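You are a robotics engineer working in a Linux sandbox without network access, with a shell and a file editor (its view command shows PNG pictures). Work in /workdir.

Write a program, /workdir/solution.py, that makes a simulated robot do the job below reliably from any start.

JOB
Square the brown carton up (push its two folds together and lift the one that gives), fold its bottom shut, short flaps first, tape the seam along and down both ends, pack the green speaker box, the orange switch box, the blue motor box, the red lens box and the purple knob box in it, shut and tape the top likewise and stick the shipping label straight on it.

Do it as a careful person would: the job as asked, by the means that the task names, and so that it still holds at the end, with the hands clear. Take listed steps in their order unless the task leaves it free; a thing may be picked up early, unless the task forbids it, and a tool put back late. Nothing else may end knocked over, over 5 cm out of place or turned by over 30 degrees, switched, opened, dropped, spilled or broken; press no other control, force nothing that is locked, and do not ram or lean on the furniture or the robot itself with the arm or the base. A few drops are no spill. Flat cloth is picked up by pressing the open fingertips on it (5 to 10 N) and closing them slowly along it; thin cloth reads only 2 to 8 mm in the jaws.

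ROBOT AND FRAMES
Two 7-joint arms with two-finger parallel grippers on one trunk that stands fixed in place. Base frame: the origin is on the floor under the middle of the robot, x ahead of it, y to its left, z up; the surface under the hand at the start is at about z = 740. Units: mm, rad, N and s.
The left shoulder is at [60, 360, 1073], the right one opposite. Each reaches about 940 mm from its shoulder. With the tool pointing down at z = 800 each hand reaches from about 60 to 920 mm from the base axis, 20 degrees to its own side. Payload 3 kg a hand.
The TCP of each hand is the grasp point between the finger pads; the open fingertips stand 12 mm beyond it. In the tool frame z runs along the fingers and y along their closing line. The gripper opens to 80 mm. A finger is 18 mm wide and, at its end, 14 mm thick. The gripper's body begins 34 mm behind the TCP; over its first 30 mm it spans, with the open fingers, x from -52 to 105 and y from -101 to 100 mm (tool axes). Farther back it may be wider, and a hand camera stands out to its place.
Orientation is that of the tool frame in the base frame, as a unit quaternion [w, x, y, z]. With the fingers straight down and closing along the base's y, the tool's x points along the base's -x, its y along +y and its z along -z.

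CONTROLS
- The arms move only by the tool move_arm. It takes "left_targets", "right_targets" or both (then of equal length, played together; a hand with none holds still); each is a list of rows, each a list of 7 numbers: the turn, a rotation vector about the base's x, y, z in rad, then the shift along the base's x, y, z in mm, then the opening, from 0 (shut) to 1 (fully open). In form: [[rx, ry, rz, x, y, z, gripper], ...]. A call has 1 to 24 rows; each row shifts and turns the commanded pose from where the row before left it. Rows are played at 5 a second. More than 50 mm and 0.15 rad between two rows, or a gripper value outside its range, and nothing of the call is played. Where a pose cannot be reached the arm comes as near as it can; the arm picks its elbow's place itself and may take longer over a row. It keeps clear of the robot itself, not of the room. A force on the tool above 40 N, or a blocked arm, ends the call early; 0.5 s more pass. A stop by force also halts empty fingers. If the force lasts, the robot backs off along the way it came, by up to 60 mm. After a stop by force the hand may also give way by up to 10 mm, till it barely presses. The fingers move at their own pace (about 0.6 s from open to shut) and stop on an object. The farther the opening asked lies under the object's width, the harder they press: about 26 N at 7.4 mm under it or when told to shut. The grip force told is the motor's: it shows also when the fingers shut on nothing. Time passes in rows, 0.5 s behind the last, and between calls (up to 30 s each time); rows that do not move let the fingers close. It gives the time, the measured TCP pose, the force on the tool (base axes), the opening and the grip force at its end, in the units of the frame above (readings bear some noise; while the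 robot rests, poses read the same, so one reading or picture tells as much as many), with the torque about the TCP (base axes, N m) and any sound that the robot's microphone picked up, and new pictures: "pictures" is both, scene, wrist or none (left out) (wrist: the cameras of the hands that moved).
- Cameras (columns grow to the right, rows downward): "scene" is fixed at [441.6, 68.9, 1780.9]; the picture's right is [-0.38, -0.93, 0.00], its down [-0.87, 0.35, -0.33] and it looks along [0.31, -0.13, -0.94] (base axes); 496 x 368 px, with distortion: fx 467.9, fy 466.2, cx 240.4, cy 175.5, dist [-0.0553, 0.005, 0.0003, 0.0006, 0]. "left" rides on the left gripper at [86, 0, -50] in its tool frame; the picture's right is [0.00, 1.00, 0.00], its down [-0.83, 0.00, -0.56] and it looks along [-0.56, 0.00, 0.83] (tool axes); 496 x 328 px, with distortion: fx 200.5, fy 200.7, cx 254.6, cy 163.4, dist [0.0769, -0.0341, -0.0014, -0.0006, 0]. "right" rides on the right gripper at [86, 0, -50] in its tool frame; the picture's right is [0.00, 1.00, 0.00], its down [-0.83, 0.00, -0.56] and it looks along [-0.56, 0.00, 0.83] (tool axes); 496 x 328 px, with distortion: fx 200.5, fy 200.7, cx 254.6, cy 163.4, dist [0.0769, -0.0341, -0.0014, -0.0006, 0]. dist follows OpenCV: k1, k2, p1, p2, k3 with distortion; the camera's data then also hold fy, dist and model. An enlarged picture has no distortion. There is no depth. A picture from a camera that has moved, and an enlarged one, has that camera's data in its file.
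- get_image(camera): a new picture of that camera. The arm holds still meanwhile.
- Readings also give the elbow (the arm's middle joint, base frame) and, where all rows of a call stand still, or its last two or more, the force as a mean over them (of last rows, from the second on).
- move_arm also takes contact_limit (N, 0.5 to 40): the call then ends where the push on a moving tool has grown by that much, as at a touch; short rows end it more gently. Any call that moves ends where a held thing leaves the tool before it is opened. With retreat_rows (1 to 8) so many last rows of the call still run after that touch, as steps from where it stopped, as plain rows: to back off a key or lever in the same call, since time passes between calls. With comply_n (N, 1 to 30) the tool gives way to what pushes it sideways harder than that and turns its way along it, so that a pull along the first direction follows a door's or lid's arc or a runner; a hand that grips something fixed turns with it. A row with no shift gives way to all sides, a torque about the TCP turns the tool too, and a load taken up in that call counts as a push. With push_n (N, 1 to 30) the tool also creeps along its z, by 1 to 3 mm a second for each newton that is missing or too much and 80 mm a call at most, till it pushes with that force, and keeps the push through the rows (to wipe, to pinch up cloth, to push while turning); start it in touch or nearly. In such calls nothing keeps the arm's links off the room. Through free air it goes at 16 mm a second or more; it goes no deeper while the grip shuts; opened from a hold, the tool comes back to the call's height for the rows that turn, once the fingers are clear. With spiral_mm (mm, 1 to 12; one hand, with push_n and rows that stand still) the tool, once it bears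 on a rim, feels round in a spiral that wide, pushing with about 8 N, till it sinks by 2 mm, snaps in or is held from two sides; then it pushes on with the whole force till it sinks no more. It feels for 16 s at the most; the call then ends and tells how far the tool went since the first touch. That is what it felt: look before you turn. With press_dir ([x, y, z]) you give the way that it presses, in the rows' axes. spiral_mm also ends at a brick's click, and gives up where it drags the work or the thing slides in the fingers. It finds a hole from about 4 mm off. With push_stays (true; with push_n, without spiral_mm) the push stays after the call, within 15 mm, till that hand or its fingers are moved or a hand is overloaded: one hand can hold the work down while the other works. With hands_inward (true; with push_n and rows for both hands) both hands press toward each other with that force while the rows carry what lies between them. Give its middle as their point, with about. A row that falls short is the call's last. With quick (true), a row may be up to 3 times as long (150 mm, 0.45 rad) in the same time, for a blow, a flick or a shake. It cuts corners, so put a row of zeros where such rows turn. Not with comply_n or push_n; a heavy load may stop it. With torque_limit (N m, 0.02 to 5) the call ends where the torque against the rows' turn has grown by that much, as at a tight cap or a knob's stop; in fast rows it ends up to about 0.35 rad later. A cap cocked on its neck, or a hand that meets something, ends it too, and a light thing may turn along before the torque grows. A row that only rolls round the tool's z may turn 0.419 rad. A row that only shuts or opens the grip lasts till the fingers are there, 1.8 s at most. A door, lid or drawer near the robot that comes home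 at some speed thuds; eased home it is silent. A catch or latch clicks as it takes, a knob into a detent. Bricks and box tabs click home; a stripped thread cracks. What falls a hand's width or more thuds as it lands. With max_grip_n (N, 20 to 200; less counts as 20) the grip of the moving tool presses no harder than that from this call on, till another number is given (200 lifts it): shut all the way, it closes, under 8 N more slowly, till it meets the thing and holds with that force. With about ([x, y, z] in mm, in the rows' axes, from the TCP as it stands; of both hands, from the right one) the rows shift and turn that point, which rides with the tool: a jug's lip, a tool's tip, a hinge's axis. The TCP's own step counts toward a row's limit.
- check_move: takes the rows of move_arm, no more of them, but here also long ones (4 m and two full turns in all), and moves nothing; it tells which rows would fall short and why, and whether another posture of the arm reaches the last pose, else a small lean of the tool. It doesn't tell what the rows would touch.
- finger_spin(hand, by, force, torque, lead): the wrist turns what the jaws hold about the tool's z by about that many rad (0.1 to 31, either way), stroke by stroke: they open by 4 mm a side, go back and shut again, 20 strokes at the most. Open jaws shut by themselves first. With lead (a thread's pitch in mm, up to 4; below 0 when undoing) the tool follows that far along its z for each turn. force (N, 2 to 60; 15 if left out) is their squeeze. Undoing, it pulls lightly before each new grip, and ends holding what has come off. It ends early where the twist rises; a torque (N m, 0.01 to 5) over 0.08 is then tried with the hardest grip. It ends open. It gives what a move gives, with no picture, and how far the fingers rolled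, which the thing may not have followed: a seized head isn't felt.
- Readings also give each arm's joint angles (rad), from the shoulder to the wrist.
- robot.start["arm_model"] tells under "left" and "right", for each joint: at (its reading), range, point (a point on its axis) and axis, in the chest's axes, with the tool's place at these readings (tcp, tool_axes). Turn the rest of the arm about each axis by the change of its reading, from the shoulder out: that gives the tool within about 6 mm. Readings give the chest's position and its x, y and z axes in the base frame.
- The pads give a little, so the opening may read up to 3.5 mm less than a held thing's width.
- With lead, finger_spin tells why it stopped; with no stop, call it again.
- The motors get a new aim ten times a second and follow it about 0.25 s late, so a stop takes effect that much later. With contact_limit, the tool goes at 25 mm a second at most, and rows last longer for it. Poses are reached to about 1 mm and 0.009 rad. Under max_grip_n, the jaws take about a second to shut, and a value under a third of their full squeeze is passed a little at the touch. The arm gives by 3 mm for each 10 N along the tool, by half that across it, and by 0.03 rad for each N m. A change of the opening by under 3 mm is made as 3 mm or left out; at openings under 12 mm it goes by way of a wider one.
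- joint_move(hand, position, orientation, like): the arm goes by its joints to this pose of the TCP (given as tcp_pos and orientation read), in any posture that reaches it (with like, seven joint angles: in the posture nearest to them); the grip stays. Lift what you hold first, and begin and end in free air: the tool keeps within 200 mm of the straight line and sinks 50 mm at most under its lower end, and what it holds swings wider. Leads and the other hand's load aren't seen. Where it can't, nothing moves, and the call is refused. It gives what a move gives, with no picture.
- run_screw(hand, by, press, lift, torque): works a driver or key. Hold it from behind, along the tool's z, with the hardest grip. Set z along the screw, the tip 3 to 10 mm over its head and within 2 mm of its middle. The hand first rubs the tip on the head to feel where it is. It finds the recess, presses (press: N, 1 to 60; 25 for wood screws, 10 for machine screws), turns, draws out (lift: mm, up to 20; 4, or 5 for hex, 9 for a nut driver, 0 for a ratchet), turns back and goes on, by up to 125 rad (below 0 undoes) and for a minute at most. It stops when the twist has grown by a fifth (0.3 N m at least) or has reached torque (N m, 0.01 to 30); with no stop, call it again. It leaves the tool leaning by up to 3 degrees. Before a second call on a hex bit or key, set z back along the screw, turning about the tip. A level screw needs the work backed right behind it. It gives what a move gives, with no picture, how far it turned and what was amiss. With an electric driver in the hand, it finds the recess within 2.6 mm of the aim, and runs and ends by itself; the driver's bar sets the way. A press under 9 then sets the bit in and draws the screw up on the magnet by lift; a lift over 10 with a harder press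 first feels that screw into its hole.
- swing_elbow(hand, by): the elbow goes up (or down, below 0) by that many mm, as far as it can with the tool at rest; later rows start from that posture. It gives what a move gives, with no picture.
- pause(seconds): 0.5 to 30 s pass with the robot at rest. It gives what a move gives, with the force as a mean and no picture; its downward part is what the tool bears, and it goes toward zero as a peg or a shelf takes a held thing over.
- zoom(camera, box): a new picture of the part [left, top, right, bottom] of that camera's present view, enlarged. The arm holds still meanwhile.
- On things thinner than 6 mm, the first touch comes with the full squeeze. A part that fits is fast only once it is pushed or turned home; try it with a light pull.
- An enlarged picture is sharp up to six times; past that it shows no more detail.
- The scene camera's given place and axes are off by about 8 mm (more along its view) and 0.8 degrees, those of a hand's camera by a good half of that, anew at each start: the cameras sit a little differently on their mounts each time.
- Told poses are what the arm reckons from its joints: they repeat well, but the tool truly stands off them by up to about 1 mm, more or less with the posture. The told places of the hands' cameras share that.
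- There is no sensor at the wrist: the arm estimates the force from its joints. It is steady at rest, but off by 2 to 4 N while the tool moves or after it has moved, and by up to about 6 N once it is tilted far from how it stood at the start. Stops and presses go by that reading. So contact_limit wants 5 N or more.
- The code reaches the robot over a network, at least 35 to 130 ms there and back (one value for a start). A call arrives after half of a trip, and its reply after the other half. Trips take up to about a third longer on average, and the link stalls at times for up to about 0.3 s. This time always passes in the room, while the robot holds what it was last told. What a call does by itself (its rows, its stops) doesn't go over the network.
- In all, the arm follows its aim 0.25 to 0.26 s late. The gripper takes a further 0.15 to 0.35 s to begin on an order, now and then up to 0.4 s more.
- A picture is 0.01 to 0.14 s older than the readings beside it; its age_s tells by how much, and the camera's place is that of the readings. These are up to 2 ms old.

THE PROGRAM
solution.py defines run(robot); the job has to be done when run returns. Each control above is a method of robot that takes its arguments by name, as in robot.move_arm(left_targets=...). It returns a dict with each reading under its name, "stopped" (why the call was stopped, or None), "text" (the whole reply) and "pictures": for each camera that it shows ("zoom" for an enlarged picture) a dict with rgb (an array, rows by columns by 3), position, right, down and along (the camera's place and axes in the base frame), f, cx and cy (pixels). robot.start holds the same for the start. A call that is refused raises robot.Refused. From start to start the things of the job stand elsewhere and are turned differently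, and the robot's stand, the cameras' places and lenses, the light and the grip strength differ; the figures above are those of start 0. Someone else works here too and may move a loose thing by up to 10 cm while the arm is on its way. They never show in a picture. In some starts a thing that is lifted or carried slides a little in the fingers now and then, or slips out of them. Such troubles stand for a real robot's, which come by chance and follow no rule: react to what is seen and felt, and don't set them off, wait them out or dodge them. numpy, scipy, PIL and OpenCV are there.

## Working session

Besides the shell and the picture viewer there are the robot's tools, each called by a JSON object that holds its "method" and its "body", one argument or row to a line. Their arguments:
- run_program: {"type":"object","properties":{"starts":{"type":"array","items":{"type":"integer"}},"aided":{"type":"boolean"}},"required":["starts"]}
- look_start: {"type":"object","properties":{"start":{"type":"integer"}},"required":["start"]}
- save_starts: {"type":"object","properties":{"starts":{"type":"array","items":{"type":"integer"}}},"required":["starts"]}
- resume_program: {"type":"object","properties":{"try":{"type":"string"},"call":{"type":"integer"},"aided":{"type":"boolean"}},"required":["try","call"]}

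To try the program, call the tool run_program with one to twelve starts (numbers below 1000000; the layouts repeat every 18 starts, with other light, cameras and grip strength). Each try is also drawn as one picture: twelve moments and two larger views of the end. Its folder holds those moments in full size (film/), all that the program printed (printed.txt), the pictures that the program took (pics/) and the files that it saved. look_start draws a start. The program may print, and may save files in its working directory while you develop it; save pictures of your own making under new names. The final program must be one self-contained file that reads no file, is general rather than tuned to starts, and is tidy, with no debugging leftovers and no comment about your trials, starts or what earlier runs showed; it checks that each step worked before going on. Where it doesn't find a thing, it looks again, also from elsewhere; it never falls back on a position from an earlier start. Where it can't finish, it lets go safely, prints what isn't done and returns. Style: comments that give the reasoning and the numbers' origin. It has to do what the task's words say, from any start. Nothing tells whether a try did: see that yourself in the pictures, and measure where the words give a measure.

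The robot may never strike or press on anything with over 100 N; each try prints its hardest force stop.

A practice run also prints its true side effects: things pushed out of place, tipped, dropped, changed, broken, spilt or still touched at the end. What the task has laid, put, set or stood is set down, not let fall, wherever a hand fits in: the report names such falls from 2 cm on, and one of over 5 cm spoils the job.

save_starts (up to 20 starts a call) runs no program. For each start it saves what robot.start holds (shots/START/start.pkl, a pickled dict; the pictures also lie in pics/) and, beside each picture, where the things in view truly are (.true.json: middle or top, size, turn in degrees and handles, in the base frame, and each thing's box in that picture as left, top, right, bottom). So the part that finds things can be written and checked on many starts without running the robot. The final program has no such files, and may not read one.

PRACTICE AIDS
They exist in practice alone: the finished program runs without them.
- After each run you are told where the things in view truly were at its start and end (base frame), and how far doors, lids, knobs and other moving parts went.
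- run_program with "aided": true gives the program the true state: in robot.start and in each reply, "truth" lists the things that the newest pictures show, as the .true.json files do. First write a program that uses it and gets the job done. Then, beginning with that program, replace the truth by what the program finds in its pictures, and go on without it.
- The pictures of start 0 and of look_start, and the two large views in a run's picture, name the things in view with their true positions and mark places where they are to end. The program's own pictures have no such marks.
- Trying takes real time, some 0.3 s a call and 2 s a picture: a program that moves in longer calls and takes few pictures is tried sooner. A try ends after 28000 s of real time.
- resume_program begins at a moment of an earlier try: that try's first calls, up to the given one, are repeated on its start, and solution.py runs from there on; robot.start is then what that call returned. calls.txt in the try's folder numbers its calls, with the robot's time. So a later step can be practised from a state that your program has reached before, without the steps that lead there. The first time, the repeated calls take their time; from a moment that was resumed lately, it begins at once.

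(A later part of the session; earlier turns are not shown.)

```bash
cd /workdir && cat src/g_job.py
```

```text
# ---------------------------------------------------------------- the job

class Job:
    """The steps of the job, and what is known of the things."""

    def __init__(self, robot):
        self.arms = Arms(robot)
        self.eyes = Eyes(self.arms)
        self.boxes, self.views, self.flaws = {}, [], []
        self.spot = self.label = self.gun = self.flat = self.lying = self.carton = None

    def until(self, done, act, tries=4):
        """Act and check, again and again. The check also finds out how things stand for the next go."""
        for _ in range(tries):
            try:
                act()
            except Trouble as trouble:
                print("Starting this step again:", trouble)
                self.arms.draw_back()
            if done():
                return True
        return False

    def must(self, done, act, complaint, tries=4):
        if not self.until(done, act, tries):
            raise Trouble(complaint)

    # ---- finding things

    def survey(self):
        views = self.eyes.survey()
        left, right = views[0::2], views[1::2]

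        def find(hand, finder, views, name, z):
            found, share = best_of(map(finder, views))
            # What the survey missed is sought from the middle of that hand's half of the table.
            return found if share > 0.6 else self.eyes.search(hand, finder, vec(750, 300 * SIDE[hand], z), name)[0]

        for colour in BOXES:
            self.boxes[colour] = find("left", lambda view: find_box(view, colour), left[:2] + left[3:4], colour + " box", BOX_TOP)
        self.gun = find("right", find_gun, right[:2], "tape gun", GUN_LEVEL)
        self.label = find("right", find_label, right, "label", LABEL_LEVEL)
        self.flat = find_card([right[1], right[3], left[3]], flat_shape, vec(690, -40, -90))[0]
        # The gun's roll swings out 180 mm beyond the carton's middle and must clear the label's near end.
        self.spot = vec(np.clip(self.label[0] - 235, 630, 660), -5, 0); check('survey', self)

    def see(self, *cases):
        """Look at the carton. Gives which of the cases (shape, guess) fits it best, and with what numbers."""
        shape, guess = cases[0]
        middle = np.vstack(shape(guess)).mean(axis=0)
        for bearing, tilt, enough in ((65, 38, 0.7), (40, 30, 0.65), (80, 45, 0.55)):
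            self.views = self.eyes.overview(middle, bearing, tilt)
            fits = [find_card(self.views, shape, guess) for shape, guess in cases]
            # The first case is the expected one, and wins a near tie.
            case = int(np.argmax([share - 0.02 * (number > 0) for number, (_, share) in enumerate(fits)]))
            say(self.arms, 'see', case, fits[case][0], *['%.2f' % share for _, share in fits], angles())
            if fits[case][1] > enough:
                return case, fits[case][0]
        raise Trouble("the carton is not as it should be")

    def standing(self, flaps):
        """The case that the carton stands where it was, with its flaps at these angles."""
        return standing_shape(self.carton.foot), np.r_[self.carton.centre[:2], self.carton.seam, flaps]

    def stands(self, found):
        seam = self.carton.seam + wrap(found[2] - self.carton.seam, 180)
        self.carton = Carton(found, seam, self.carton.foot, tuple(np.clip(found[3:], -110, 95)))
        return np.array(self.carton.flaps)

    def see_flaps(self, *guesses):
        """Find the standing carton. Gives the angles of its flaps: left, right, far and near."""
        return self.stands(self.see(*map(self.standing, guesses))[1])

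    def has_moved(self, hand, flaps):
        """A glance with the idle hand while the other one works: is the carton still there?"""
        found, share = find_card([self.eyes.view(hand)], *self.standing(flaps)); say(self.arms, 'glance', found, '%.2f' % share, angles())
        return share > 0.55 and np.linalg.norm(level(found) - self.carton.centre) > 15

    def off_the_spot(self, seam=SEAM):
        return np.linalg.norm(self.carton.centre - self.spot) > 18 or abs(self.carton.seam - seam) > 6

    # ---- the boxes

    def look_for_box(self, colour):
        """Find a box anew, and note which others have moved. One that has fallen on a narrow side is laid flat."""
        for _ in range(3):
            near = level(self.boxes[colour], BOX_TOP)
            found, view = self.eyes.search("left", lambda view: find_box_any_way_up(view, colour), near, colour + " box")
            self.boxes[colour], height = found[:3], found[5]
            if height == BOX_SIZE[2]:
                break
            over_box(self.arms, found); say(self.arms, 'standing', colour, found, box_truth(colour))
            lay_box_flat(self.arms, found, height)
        for other in self.boxes:
            found, share = find_box(view, other)
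            if share > 0.8 and np.linalg.norm(level(found - self.boxes[other])) > 12:
                self.boxes[other] = found; say(self.arms, 'moved', other, found, box_truth(other))
        return self.boxes[colour]

    def take_box(self, colour):
        for slides_left in (3, 2, 1, 0):
            box = self.look_for_box(colour)
            way = way_to_room(box, [self.boxes[other] for other in self.boxes if other != colour], self.carton)
            say(self.arms, colour, box, box_truth(colour), way)
            over_box(self.arms, box)
            if not way.any() or not slides_left:
                return grasp_box(self.arms, self.eyes, colour, box)
            slide_box(self.arms, box, way)
            self.boxes[colour] = box + way

    def clear_the_spot(self):
        arms, carton, plan = self.arms, Carton(self.spot, SEAM, SHUT_END), []

        def blocked(colour, place):
            return any(overlap(place, (80, 55), self.boxes[other], (80, 55)) for other in self.boxes if other != colour)

        def park():
            if not plan or blocked(*plan[0]):
                plan[:] = parking_moves(self.boxes, carton)
            colour, place = plan[0]
            self.take_box(colour)
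            set_box_down(arms, self.boxes[colour] if blocked(colour, place) else place)
            if not blocked(colour, place):
                self.boxes[colour] = plan.pop(0)[1]

        def clear():
            return not any(in_the_way(box, carton) for box in self.boxes.values())

        arms.home(*HANDS)
        if not clear():
            self.must(clear, park, "the boxes could not be put aside", 14)

    def pack_box(self, colour, place):
        arms = self.arms

        def watch():
            arms.one("right", looking(self.carton.at(0, 0, 0), 85, 52, 500))

        def put():
            watch()
            self.take_box(colour)
            try:
                arms.one("left", (level(arms.aim["left"][0], 950), None), in_carton(self.carton, place, 950))
                if self.has_moved("right", self.carton.flaps):
                    raise Trouble("the carton has moved")
                put_in(arms, self.carton, place)
            except Trouble:
                if arms.holds("left", 40):
                    arms.rise("left", 950)
                    set_box_down(arms, self.boxes[colour])
                raise

        def packed():
            if arms.aim["left"][0][1] > 150:
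                self.see_flaps(self.carton.flaps)
                arms.home(*HANDS)
                over_box(arms, self.carton.centre)
            arms.one("left", in_carton(self.carton, (0, 990, 0)))
            found = is_packed(self.eyes.view("left"), colour, self.carton); say(arms, 'packed', colour, found, box_truth(colour))
            return found

        self.must(packed, put, "the %s box could not be packed" % colour)
        del self.boxes[colour]

    def pack(self):
        self.arms.home("right")
        for number, colour in enumerate(BOXES):
            self.pack_box(colour, PLACES[number])
            if number < 2:
                self.until(lambda: True, lambda: widen_gap(self.arms, self.carton))
        self.see_flaps(self.carton.flaps)

    # ---- the carton

    def square(self):
        def act():
            for slides_left in (3, 2, 1, 0):
                self.arms.home(*HANDS)
                if np.all(abs(self.flat - FLAT_PLACE) < (12, 12, 4)) or not slides_left:
                    return square_up(self.arms, self.flat)
                slide_flat(self.arms, self.flat)
                self.flat = self.see((flat_shape, FLAT_PLACE))[1]

        def squared():
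            case, found = self.see((lying_shape(OPEN_END), vec(665, -88, 0, 0)), (flat_shape, self.flat))
            if case:
                self.flat = found
            else:
                self.lying = found
            return not case and abs(found[3]) < 12

        self.flat = self.see((flat_shape, self.flat))[1]
        self.must(squared, act, "the carton could not be squared up")

    def stand(self, foot):
        """Stand the lying carton on its far end, which reaches foot mm from the walls' middle."""
        def act():
            self.arms.home("right")
            if self.lying is None:
                carry_by_flap(self.arms, self.carton, self.spot)
            else:
                stand_up(self.arms, self.lying, foot, self.spot)

        def stood():
            self.carton = Carton(self.spot, SEAM, foot)
            case, found = self.see(self.standing(STANDING), (lying_shape(foot), lain))
            self.lying = found if case else None
            if not case:
                self.stands(found)
            return not case and not self.off_the_spot()

        lain = self.lying
        self.must(stood, act, "the carton could not be stood up")

    def shut(self, empty):
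        def shorts_in():
            rest, longs = 88 if empty else 65, self.carton.flaps[2:]
            cases = [(left, right, *longs) for left in (rest, self.carton.flaps[0]) for right in (rest, self.carton.flaps[1])]
            return min(self.see_flaps(*cases)[:2]) > 20

        def longs_in():
            cases = [(80, 80, far, near) for far in (48, self.carton.flaps[2]) for near in (48, self.carton.flaps[3])]
            return min(self.see_flaps(*cases)[2:]) > 25

        self.must(shorts_in, lambda: fold_short_flaps(self.arms, self.carton, 148 if empty else 112), "the short flaps do not stay in")
        if not empty:
            # Packing may have shifted the carton, and the far flap's tip is only just within reach.
            self.turn_to(SEAM)
        self.must(longs_in, lambda: fold_long_flaps(self.arms, self.carton, empty), "the long flaps do not stay in")

    def turn_to(self, seam):
        """Turn the shut carton, stroke by stroke, and bring it to the spot."""
        def stroke():
            # Both arms reach round the carton while the line between the hands bears 50 to 147 degrees.
            missing = seam - self.carton.seam
            firsts = [first for first in self.carton.seam % 90 + vec(0, 90) if 45 < first < 147]
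            first = min(firsts, key=lambda first: abs(first + missing - 105))
            self.carton = turn_carton(self.arms, self.carton, first, np.clip(first + missing, 50, 140), self.spot)

        def there():
            self.see_flaps(self.carton.flaps, (80, 80, 48, 48))
            return not self.off_the_spot(seam)

        if self.off_the_spot(seam):
            self.must(there, stroke, "the carton could not be turned", 7)
        self.carton = Carton(self.carton.centre, self.carton.seam % 180, self.carton.foot, self.carton.flaps)

    def look_for_gun(self):
        """Where the gun lies and which way up: its handle's middle, and its yaw, dip and roll."""
        near, views = vec(self.carton.centre[0] + 70, (self.gun[1] - 340) / 2, GUN_LEVEL), []
        self.arms.home("right")
        for bearing, tilt, distance, enough in ((-10, 30, 520, 1), (35, 35, 400, 1), (-50, 35, 400, 0.5), (-5, 25, 380, 0.4), (-30, 50, 450, 0.3)):
            self.arms.one("right", looking(near, bearing, tilt, distance), may_stop=True)
            views.append(self.eyes.view("right"))
            if len(views) > 2:
                found, share = find_fallen_gun(views[-3:]); say(self.arms, 'fallen', len(views), found, '%.2f' % share, true_fallen())
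                if share > enough:
                    return found
        raise Trouble("the tape gun is not to be seen")

    def put_gun_back(self):
        """Bring a gun that has fallen, or was set down on the way, back to its place."""
        arms, way, free = self.arms, low_way(self.gun, self.carton)[::-1], self.carton.centre - EY * 375

        def act():
            yaw, upness = fallen[3] % 360, gun_frame(*fallen[3:])[2, 2]
            if fallen[2] > TABLE + 130 and 90 < yaw < 150 and gun_frame(*fallen[3:])[2, 1] < -0.5:
                retake_gun(arms, fallen, self.carton)
                lay_gun_down(arms, within_reach(self.gun), self.carton); say(arms, 'retaken')
            elif abs(upness) < 0.55:
                topple_gun(arms, fallen, free); say(arms, 'toppled')
            elif upness > 0:
                slide_gun(arms, fallen, way, self.label); say(arms, 'slid')
            elif np.linalg.norm(level(fallen) - way[0][0]) > 80 or not 98 < yaw < 130 or upness > -0.95:
                slide_gun(arms, fallen, [(way[0][0], 112)], self.label); say(arms, 'slid free')
            else:
                turn_gun(arms, fallen, free + (140, 45, 0)); say(arms, 'turned')
            arms.rise("right", 960)

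        def back():
            fallen[:] = self.look_for_gun()
            return any(np.linalg.norm(level(fallen) - level(place)) < 20 and np.trace(gun_frame(*fallen[3:]).T @ gun_frame(place[2])) > 1 + 2 * cosd(12)
                       for place in (self.gun, within_reach(self.gun)))

        fallen = np.zeros(6)
        if not back():
            self.must(back, act, "the tape gun could not be put back", 8)

    def fetch_gun(self):
        """Take the gun. Where someone has moved it, that is its place from now on."""
        try:
            gun = take_gun(self.arms, self.eyes, self.gun)
        except Trouble:
            self.arms.draw_back()
            self.gun = self.look_for_gun()[[0, 1, 3]]
            self.gun[2] = wrap(self.gun[2])
            raise
        if np.linalg.norm(level(gun - self.gun)) > 35:
            self.gun = gun
        return gun

    def tape_half(self):
        """Tape the right end and the right half of the seam."""
        arms = self.arms

        def act():
            self.turn_to(SEAM)
            hold_seam(arms, self.carton)
            if self.has_moved("right", SHUT):
                raise Trouble("the carton has moved")
            gun = self.fetch_gun()
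            try:
                try:
                    lay_strip(arms, self.eyes, gun, self.carton)
                finally:
                    if arms.holds("right", 15):
                        lay_gun_down(arms, within_reach(self.gun), self.carton)
            except Trouble:
                arms.draw_back()
                self.put_gun_back()
                raise
            release_seam(arms, self.carton)

        def taped():
            arms.home("right")
            arms.one("right", looking(self.carton.at(-70, 0, SHUT_END), 100, 50, 300))
            view = self.eyes.view("right")
            self.see_flaps(SHUT, (80, 80, 48, 48))
            return bare_spots([view] + self.views, self.carton) == 0

        if not self.until(taped, act):
            if min(self.carton.flaps[2:]) < 75:
                raise Trouble("the tape does not hold")
            self.flaws.append("the tape has gaps")

    def tape(self):
        """No arm reaches round both ends with the gun, so two strips overlap in the middle of the seam."""
        self.tape_half()
        self.turn_to(SEAM - 180)
        self.tape_half()

    def turn_over(self):
        def act():
            self.turn_to(90)
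            tip_over(self.arms, self.carton)

        def lies():
            guess = np.r_[(self.spot + EX * 30)[:2], 0, 0]
            case, found = self.see((lying_shape(SHUT_END), guess), self.standing(SHUT))
            if case:
                self.stands(found)
            self.lying = found
            return not case

        self.must(lies, act, "the carton could not be tipped over")
        self.stand(SHUT_END)

    def spread(self):
        self.must(lambda: max(self.see_flaps((-63, -63, -53, -53), self.carton.flaps)) < -40,
                  lambda: spread_flaps(self.arms, self.carton), "the top flaps do not stay out")

    def put_label(self):
        arms, top = self.arms, self.carton.at(0, 0, SHUT_END + 1)[2]

        def take():
            arms.home("right")
            self.label = self.eyes.search("right", find_label, level(self.label, LABEL_LEVEL), "label")[0]; say(arms, 'label', self.label, lab(arms, None))
            take_label(arms, self.label)

        def stick():
            if not arms.holds("right", LABEL_THICKNESS / 2):
                return press_label(arms, self.carton, LABEL_PRESSES)
            arms.one("left", looking(self.carton.at(0, 0, 0), -85, 52, 500))
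            if self.has_moved("left", SHUT):
                self.see_flaps(SHUT)
            stick_label(arms, self.carton)

        def stuck():
            self.see_flaps(SHUT)
            found, share = best_of(find_label(view, top) for view in self.views); say(arms, 'end', found, share, lab(arms, None))
            return share > 0.6 and abs(wrap(found[2] - self.carton.seam, 180)) < 8

        self.must(lambda: arms.holds("right", LABEL_THICKNESS / 2), take, "the label could not be taken")
        self.must(stuck, stick, "the label is not seen to lie flat and straight", 2)

    def steps(self):
        return [("find the things", self.survey),
                ("make room for the carton", self.clear_the_spot),
                ("square the carton up", self.square),
                ("stand it bottom up", lambda: self.stand(OPEN_END)),
                ("fold its bottom shut", lambda: self.shut(True)),
                ("tape its bottom", self.tape),
                ("turn it over", self.turn_over),
                ("spread its top flaps", self.spread),
                ("pack the five boxes", self.pack),
                ("fold its top shut", lambda: self.shut(False)),
                ("tape its top", self.tape),
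                ("stick the label on", self.put_label)]
```

```bash
cd /workdir && cat dev/dbg.py
```

```text
# ---- dev only
import pickle, os, traceback
np.set_printoptions(precision=1, suppress=True, linewidth=200)
EYES = []; TRUTH = {}; SHOTS = []; CALLS = [0]; VERBOSE = False
import builtins
def print(*a, **k):
    with open('log.txt', 'a') as f: builtins.print(*a, file=f, **k)
    if not str(a[0])[:1].isdigit() and not str(a[0]).startswith(('== step', 'survey', '   ')): builtins.print(' '.join(map(str, a))[:170].replace('a move was cut short ', ''))
_note = Arms.note
def note(self, reply):
    CALLS[0] += 1
    for t in reply.get('truth') or []: TRUTH[t['name']] = t
    if 'out of reach' in reply['text'] or reply.get('stopped'):
        print('   !', CALLS[0], (reply.get('stopped') or '')[:110], [l[l.find('row'):][:100] for l in reply['text'].split('\n') if 'out of reach' in l])
        for h in HANDS: print('     ', h, vec(*reply[h + '_tcp_pos']), 'F', vec(*reply[h + '_contact_force']), 'T', np.round(reply[h + '_torque'], 2), 'q', *np.round(reply[h + '_joint angles'], 2))
    return _note(self, reply)
Arms.note = note
_init = Arms.__init__
def init(self, robot):
    _init(self, robot)
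    for t in robot.start.get('truth') or []: TRUTH[t['name']] = t
    for h in HANDS:
        if robot.start[h + '_finger_force'] > 5: self.grip[h] = 0.0
Arms.__init__ = init
def angles():
    out = []
    for n, t in TRUTH.items():
        if 'now' in t and ('wall' not in n or 'left' in n): out.append(''.join(w[0] for w in n.replace('brown carton ', '').replace('back', 'Back').split()) + '=%d' % t['now'])
    c = TRUTH.get('brown carton')
    return ' '.join(sorted(out)) + (' | %s %s yaw %s' % (true_centre(), vec(*c['centre'][:2]), c['yaw']) if c else '')
def true_centre():
    a, b = TRUTH.get('brown carton'), TRUTH.get('brown carton back wall')
    return (vec(*a['centre']) + vec(*b['centre'])) / 2 if a and b else None
def peek(arms, cam='scene'):
    return arms.note(arms.robot.get_image(camera=cam))['pictures'][cam]
def peeked(arms):
    if TRUTH and VERBOSE: peek(arms); return angles()
    return ''
def J(arms, h): return np.array2string(np.array(arms.reading[h + '_joint angles']), precision=2)
def proj(pic, P):
    d = np.asarray(P, float) - pic['position']; z = d @ pic['along']; x = d @ pic['right'] / z; y = d @ pic['down'] / z
    k = pic.get('dist', np.zeros(5)); r2 = x * x + y * y; s = 1 + k[0] * r2 + k[1] * r2 * r2
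    return np.stack([pic['f'] * x * s + pic['cx'], pic.get('fy', pic['f']) * y * s + pic['cy']], -1)
def zoom(arms, P, size, cam='scene'):
    pic = peek(arms, cam); c = proj(pic, P); H, W = pic['rgb'].shape[:2]
    hh = size * H / W; l = min(max(c[0] - size / 2, 0), W - size); t = min(max(c[1] - hh / 2, 0), H - hh)
    arms.note(arms.robot.zoom(camera=cam, box=[int(l), int(t), int(l + size), int(t + hh)]))
def say(arms, tag, *more):
    print(CALLS[0], tag, 'L', arms.force('left'), 'R', arms.force('right'), arms.sounds, *more); arms.sounds = ''
def piv(arms):
    if not TRUTH: return ''
    peek(arms, 'right'); g = TRUTH['red tape gun']; M = GUN_HOLD @ arms.axes('right').T
    c = M @ (vec(*g['centre']) - arms.position('right')); h = M @ (vec(*g['handles'][0]) - arms.position('right')); d = c - h
    return 'piv %.1f h %s' % (np.degrees(np.arctan2(d[1], d[0])) - 10.3, h)
def gun_truth():
    g = TRUTH.get('red tape gun'); return g and vec(*g['handles'][0][:2], g['yaw'])
def box_truth(colour):
    for n, t in TRUTH.items():
        if n.startswith(colour) and n.endswith('box'): return vec(*t['centre'], t['yaw'], t['tilt'])
def check(tag, job):
    print(tag, 'label', job.label, TRUTH.get('shipping label', {}).get('centre'), 'gun', job.gun, gun_truth(), 'flat', job.flat, job.boxes)
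def lab(arms, cam='scene'):
    if not TRUTH: return ''
    if cam in HANDS: EYES[0].view(cam)
    elif cam: peek(arms, cam)
    t = TRUTH.get('shipping label'); return t and vec(*t['centre'], t['yaw'], t['tilt'])
_view = Eyes.view
def view(self, hand):
    v = _view(self, hand); SHOTS.append(dict(call=CALLS[0], view=dict(v.__dict__), truth=dict(TRUTH), tool=(self.arms.position(hand), self.arms.axes(hand)), by=[f.name for f in traceback.extract_stack()[-5:-1]])); return v
Eyes.view = view
def note_contrast(c): print(CALLS[0], 'tape', (c * 100).astype(int))
def drive(robot, first=0, last=99, state=None):
    job = Job(robot); states = {}; EYES.append(job.eyes)
    if state:
        old = pickle.load(open('/workdir/runs/%s/states.pkl' % state, 'rb'))[first] if isinstance(state, str) else state
        for k, v in old.items():
            if k == 'errors': job.eyes.errors = v
            elif k == 'gains': job.eyes.gains = v
            elif k == 'calls': CALLS[0] = v
            elif k == 'aim': job.arms.aim = v
            elif k == 'grip': job.arms.grip = v
            elif k == 'carton': job.carton = v and Carton(*v)
            else: setattr(job, k, v)
    try:
        for k, (_, step) in list(enumerate(job.steps()))[first:last]:
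            c = job.carton
            states[k] = pickle.loads(pickle.dumps(dict({n: v for n, v in job.__dict__.items() if n not in ('arms', 'eyes', 'views')}, errors=job.eyes.errors, gains=job.eyes.gains, calls=CALLS[0],
                aim=job.arms.aim, grip=job.arms.grip, carton=c and (c.centre, c.seam, c.foot, c.flaps))))
            print('== step', k, 'from call', CALLS[0], 't', job.arms.reading['t']); step()
    except Exception as e:
        print('TROUBLE', CALLS[0], repr(e)[:160], [(f.name, f.lineno) for f in traceback.extract_tb(e.__traceback__)][1:4])
    else: print('DONE', job.flaws, angles(), lab(job.arms, None))
    finally:
        pickle.dump(states, open('states.pkl', 'wb')); pickle.dump(SHOTS, open('views.pkl', 'wb'))
    return job

def true_fallen(g=None):
    g = g or TRUTH.get('red tape gun')
    if not g: return None
    h = vec(*g['handles'][0]); d = vec(*g['centre']) - h; best = None
    P = np.vstack([HANDLE, ROLL, disc(GUN_ROLLER, 12.5, (-26, 26)), block((70, 150), (-40, 30), (-29,))])
    for r in (1, 45, 89, 135, 179, -135, -89, -45):
        def f(v):
            R = gun_frame(*v)
            return np.r_[R @ vec(95, 17.2, 0) - d, np.degrees(np.arccos(np.clip(R[2, 2], -1, 1))) - g['tilt'], wrap(v[0] - g['yaw']) * 0.3, ((P @ R.T)[:, 2].min() + h[2] - TABLE) * 0.2]
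        o = least_squares(f, [g['yaw'], 0, r])
        if best is None or o.cost < best.cost: best = o
    return np.r_[h, wrap(best.x)]
def hang(arms):
    if not TRUTH: return ''
    peek(arms); g = TRUTH['red tape gun']; return vec(*g['centre']) - vec(*g['handles'][0]), g['tilt'], arms.width('right')
```

```bash
cd /workdir && cp -r src tmp/src_ctx10 && cat tmp/ed.py && cat tmp/p5.py | head -60; python3 -c "import pyflakes" 2>&1; python3 --version
```

```text
def sub(f,a,b,n=1):
    f='/workdir/'+f; s=open(f).read(); assert s.count(a)==n,(f,a[:80],s.count(a)); open(f,'w').write(s.replace(a,b))
def between(f,a,b,new):
    "replace from the start of a up to (not including) b"
    f='/workdir/'+f; s=open(f).read(); assert s.count(a)==1,(f,a,s.count(a)); i=s.index(a); j=s.index(b,i+len(a)) if b else len(s); open(f,'w').write(s[:i]+new+s[j:])
import sys; sys.path.insert(0,'/workdir/dev'); sys.path.insert(0,'/workdir/tmp')
from mock import *
import mock, lay
import pickle
GUN={}
for s in range(12):
    for d in pickle.load(open('/workdir/runs/056_start%d/shots.pkl'%s,'rb')):
        for t in d['truth'].values():
            if 'gun' in t['name']: GUN[s]=(*t['handles'][0][:2],t['yaw'])
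def setup(s=12,gun=None,spotx=None):
    g=load(*['src/%s.py'%f for f in ('a_core','b_eyes','c_carton','d_tape','e_boxes','f_label','g_job')])
    for n in ('peeked','piv','gun_truth','box_truth','check','lab'): g[n]=lambda *a:''
    T=lay.load(s); vec=g['vec']; m=Mock(); job=g['Job'](m)
    g['Eyes'].view=lambda self,h:type('V',(),dict(hand=h,balance=lambda s,x:s))(); g['white_balance']=lambda v:1; g['calibrate']=lambda v:None
    def survey():
        job.eyes.survey()
        job.boxes={n.split()[0]:vec(*t['centre'][:2],t['yaw']) for n,t in T.items() if n.endswith(' box')}
        job.gun=vec(*(gun or GUN.get(s,(585,-438,10)))); job.flat=vec(*T['brown carton']['centre'][:2],T['brown carton']['yaw']); job.label=vec(*T['shipping label']['centre'][:2],T['shipping label']['yaw']+90)
        job.spot=vec(spotx or np.clip(job.label[0]-235,630,660),-5,0)
    job.survey=survey
    g['find_box']=lambda v,c,*a:(job.boxes[c],1); g['hang']=g['true_fallen']=g['angles']=lambda *a:0; g['coloured']=lambda *a:np.ones(3,bool); g['note_contrast']=lambda *a:0; g['find_label']=lambda v,*a:(np.r_[0,0,job.carton.seam] if a else job.label,1); g['find_gun']=lambda v:(job.gun,1); g['find_card']=lambda v,sh,guess:(guess,1)
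    g['still_there']=g['is_packed']=lambda *a:True; g['bare_spots']=lambda *a:0
    def width(h):
        n=[f.name for f in traceback.extract_stack()]
        return 3.2 if 'pinch_card' in n else 22 if h=='right' and 'tape_half' in n else .4 if 'put_label' in n else 0 if 'draw_back' in n else 48
    job.arms.width=width
    class Rip(str):
        def __contains__(s,x): return True
    note=job.arms.note
    def note2(r): r=note(r); job.arms.sounds=Rip(); return r
    job.arms.note=note2
    return g,m,job
if __name__=='__main__':
    g,m,job=setup(int(sys.argv[1]))
    for k,(nm,st) in enumerate(job.steps()):
        n=len(m.log); st(); L=m.log; m.log=L[n:]; print('== step',k,nm,len(m.log),'calls t',int(m.t)); m.report(cl=30); m.log=L
Traceback (most recent call last):
  File "<string>", line 1, in <module>
    import pyflakes
ModuleNotFoundError: No module named 'pyflakes'
Python 3.13.15
```

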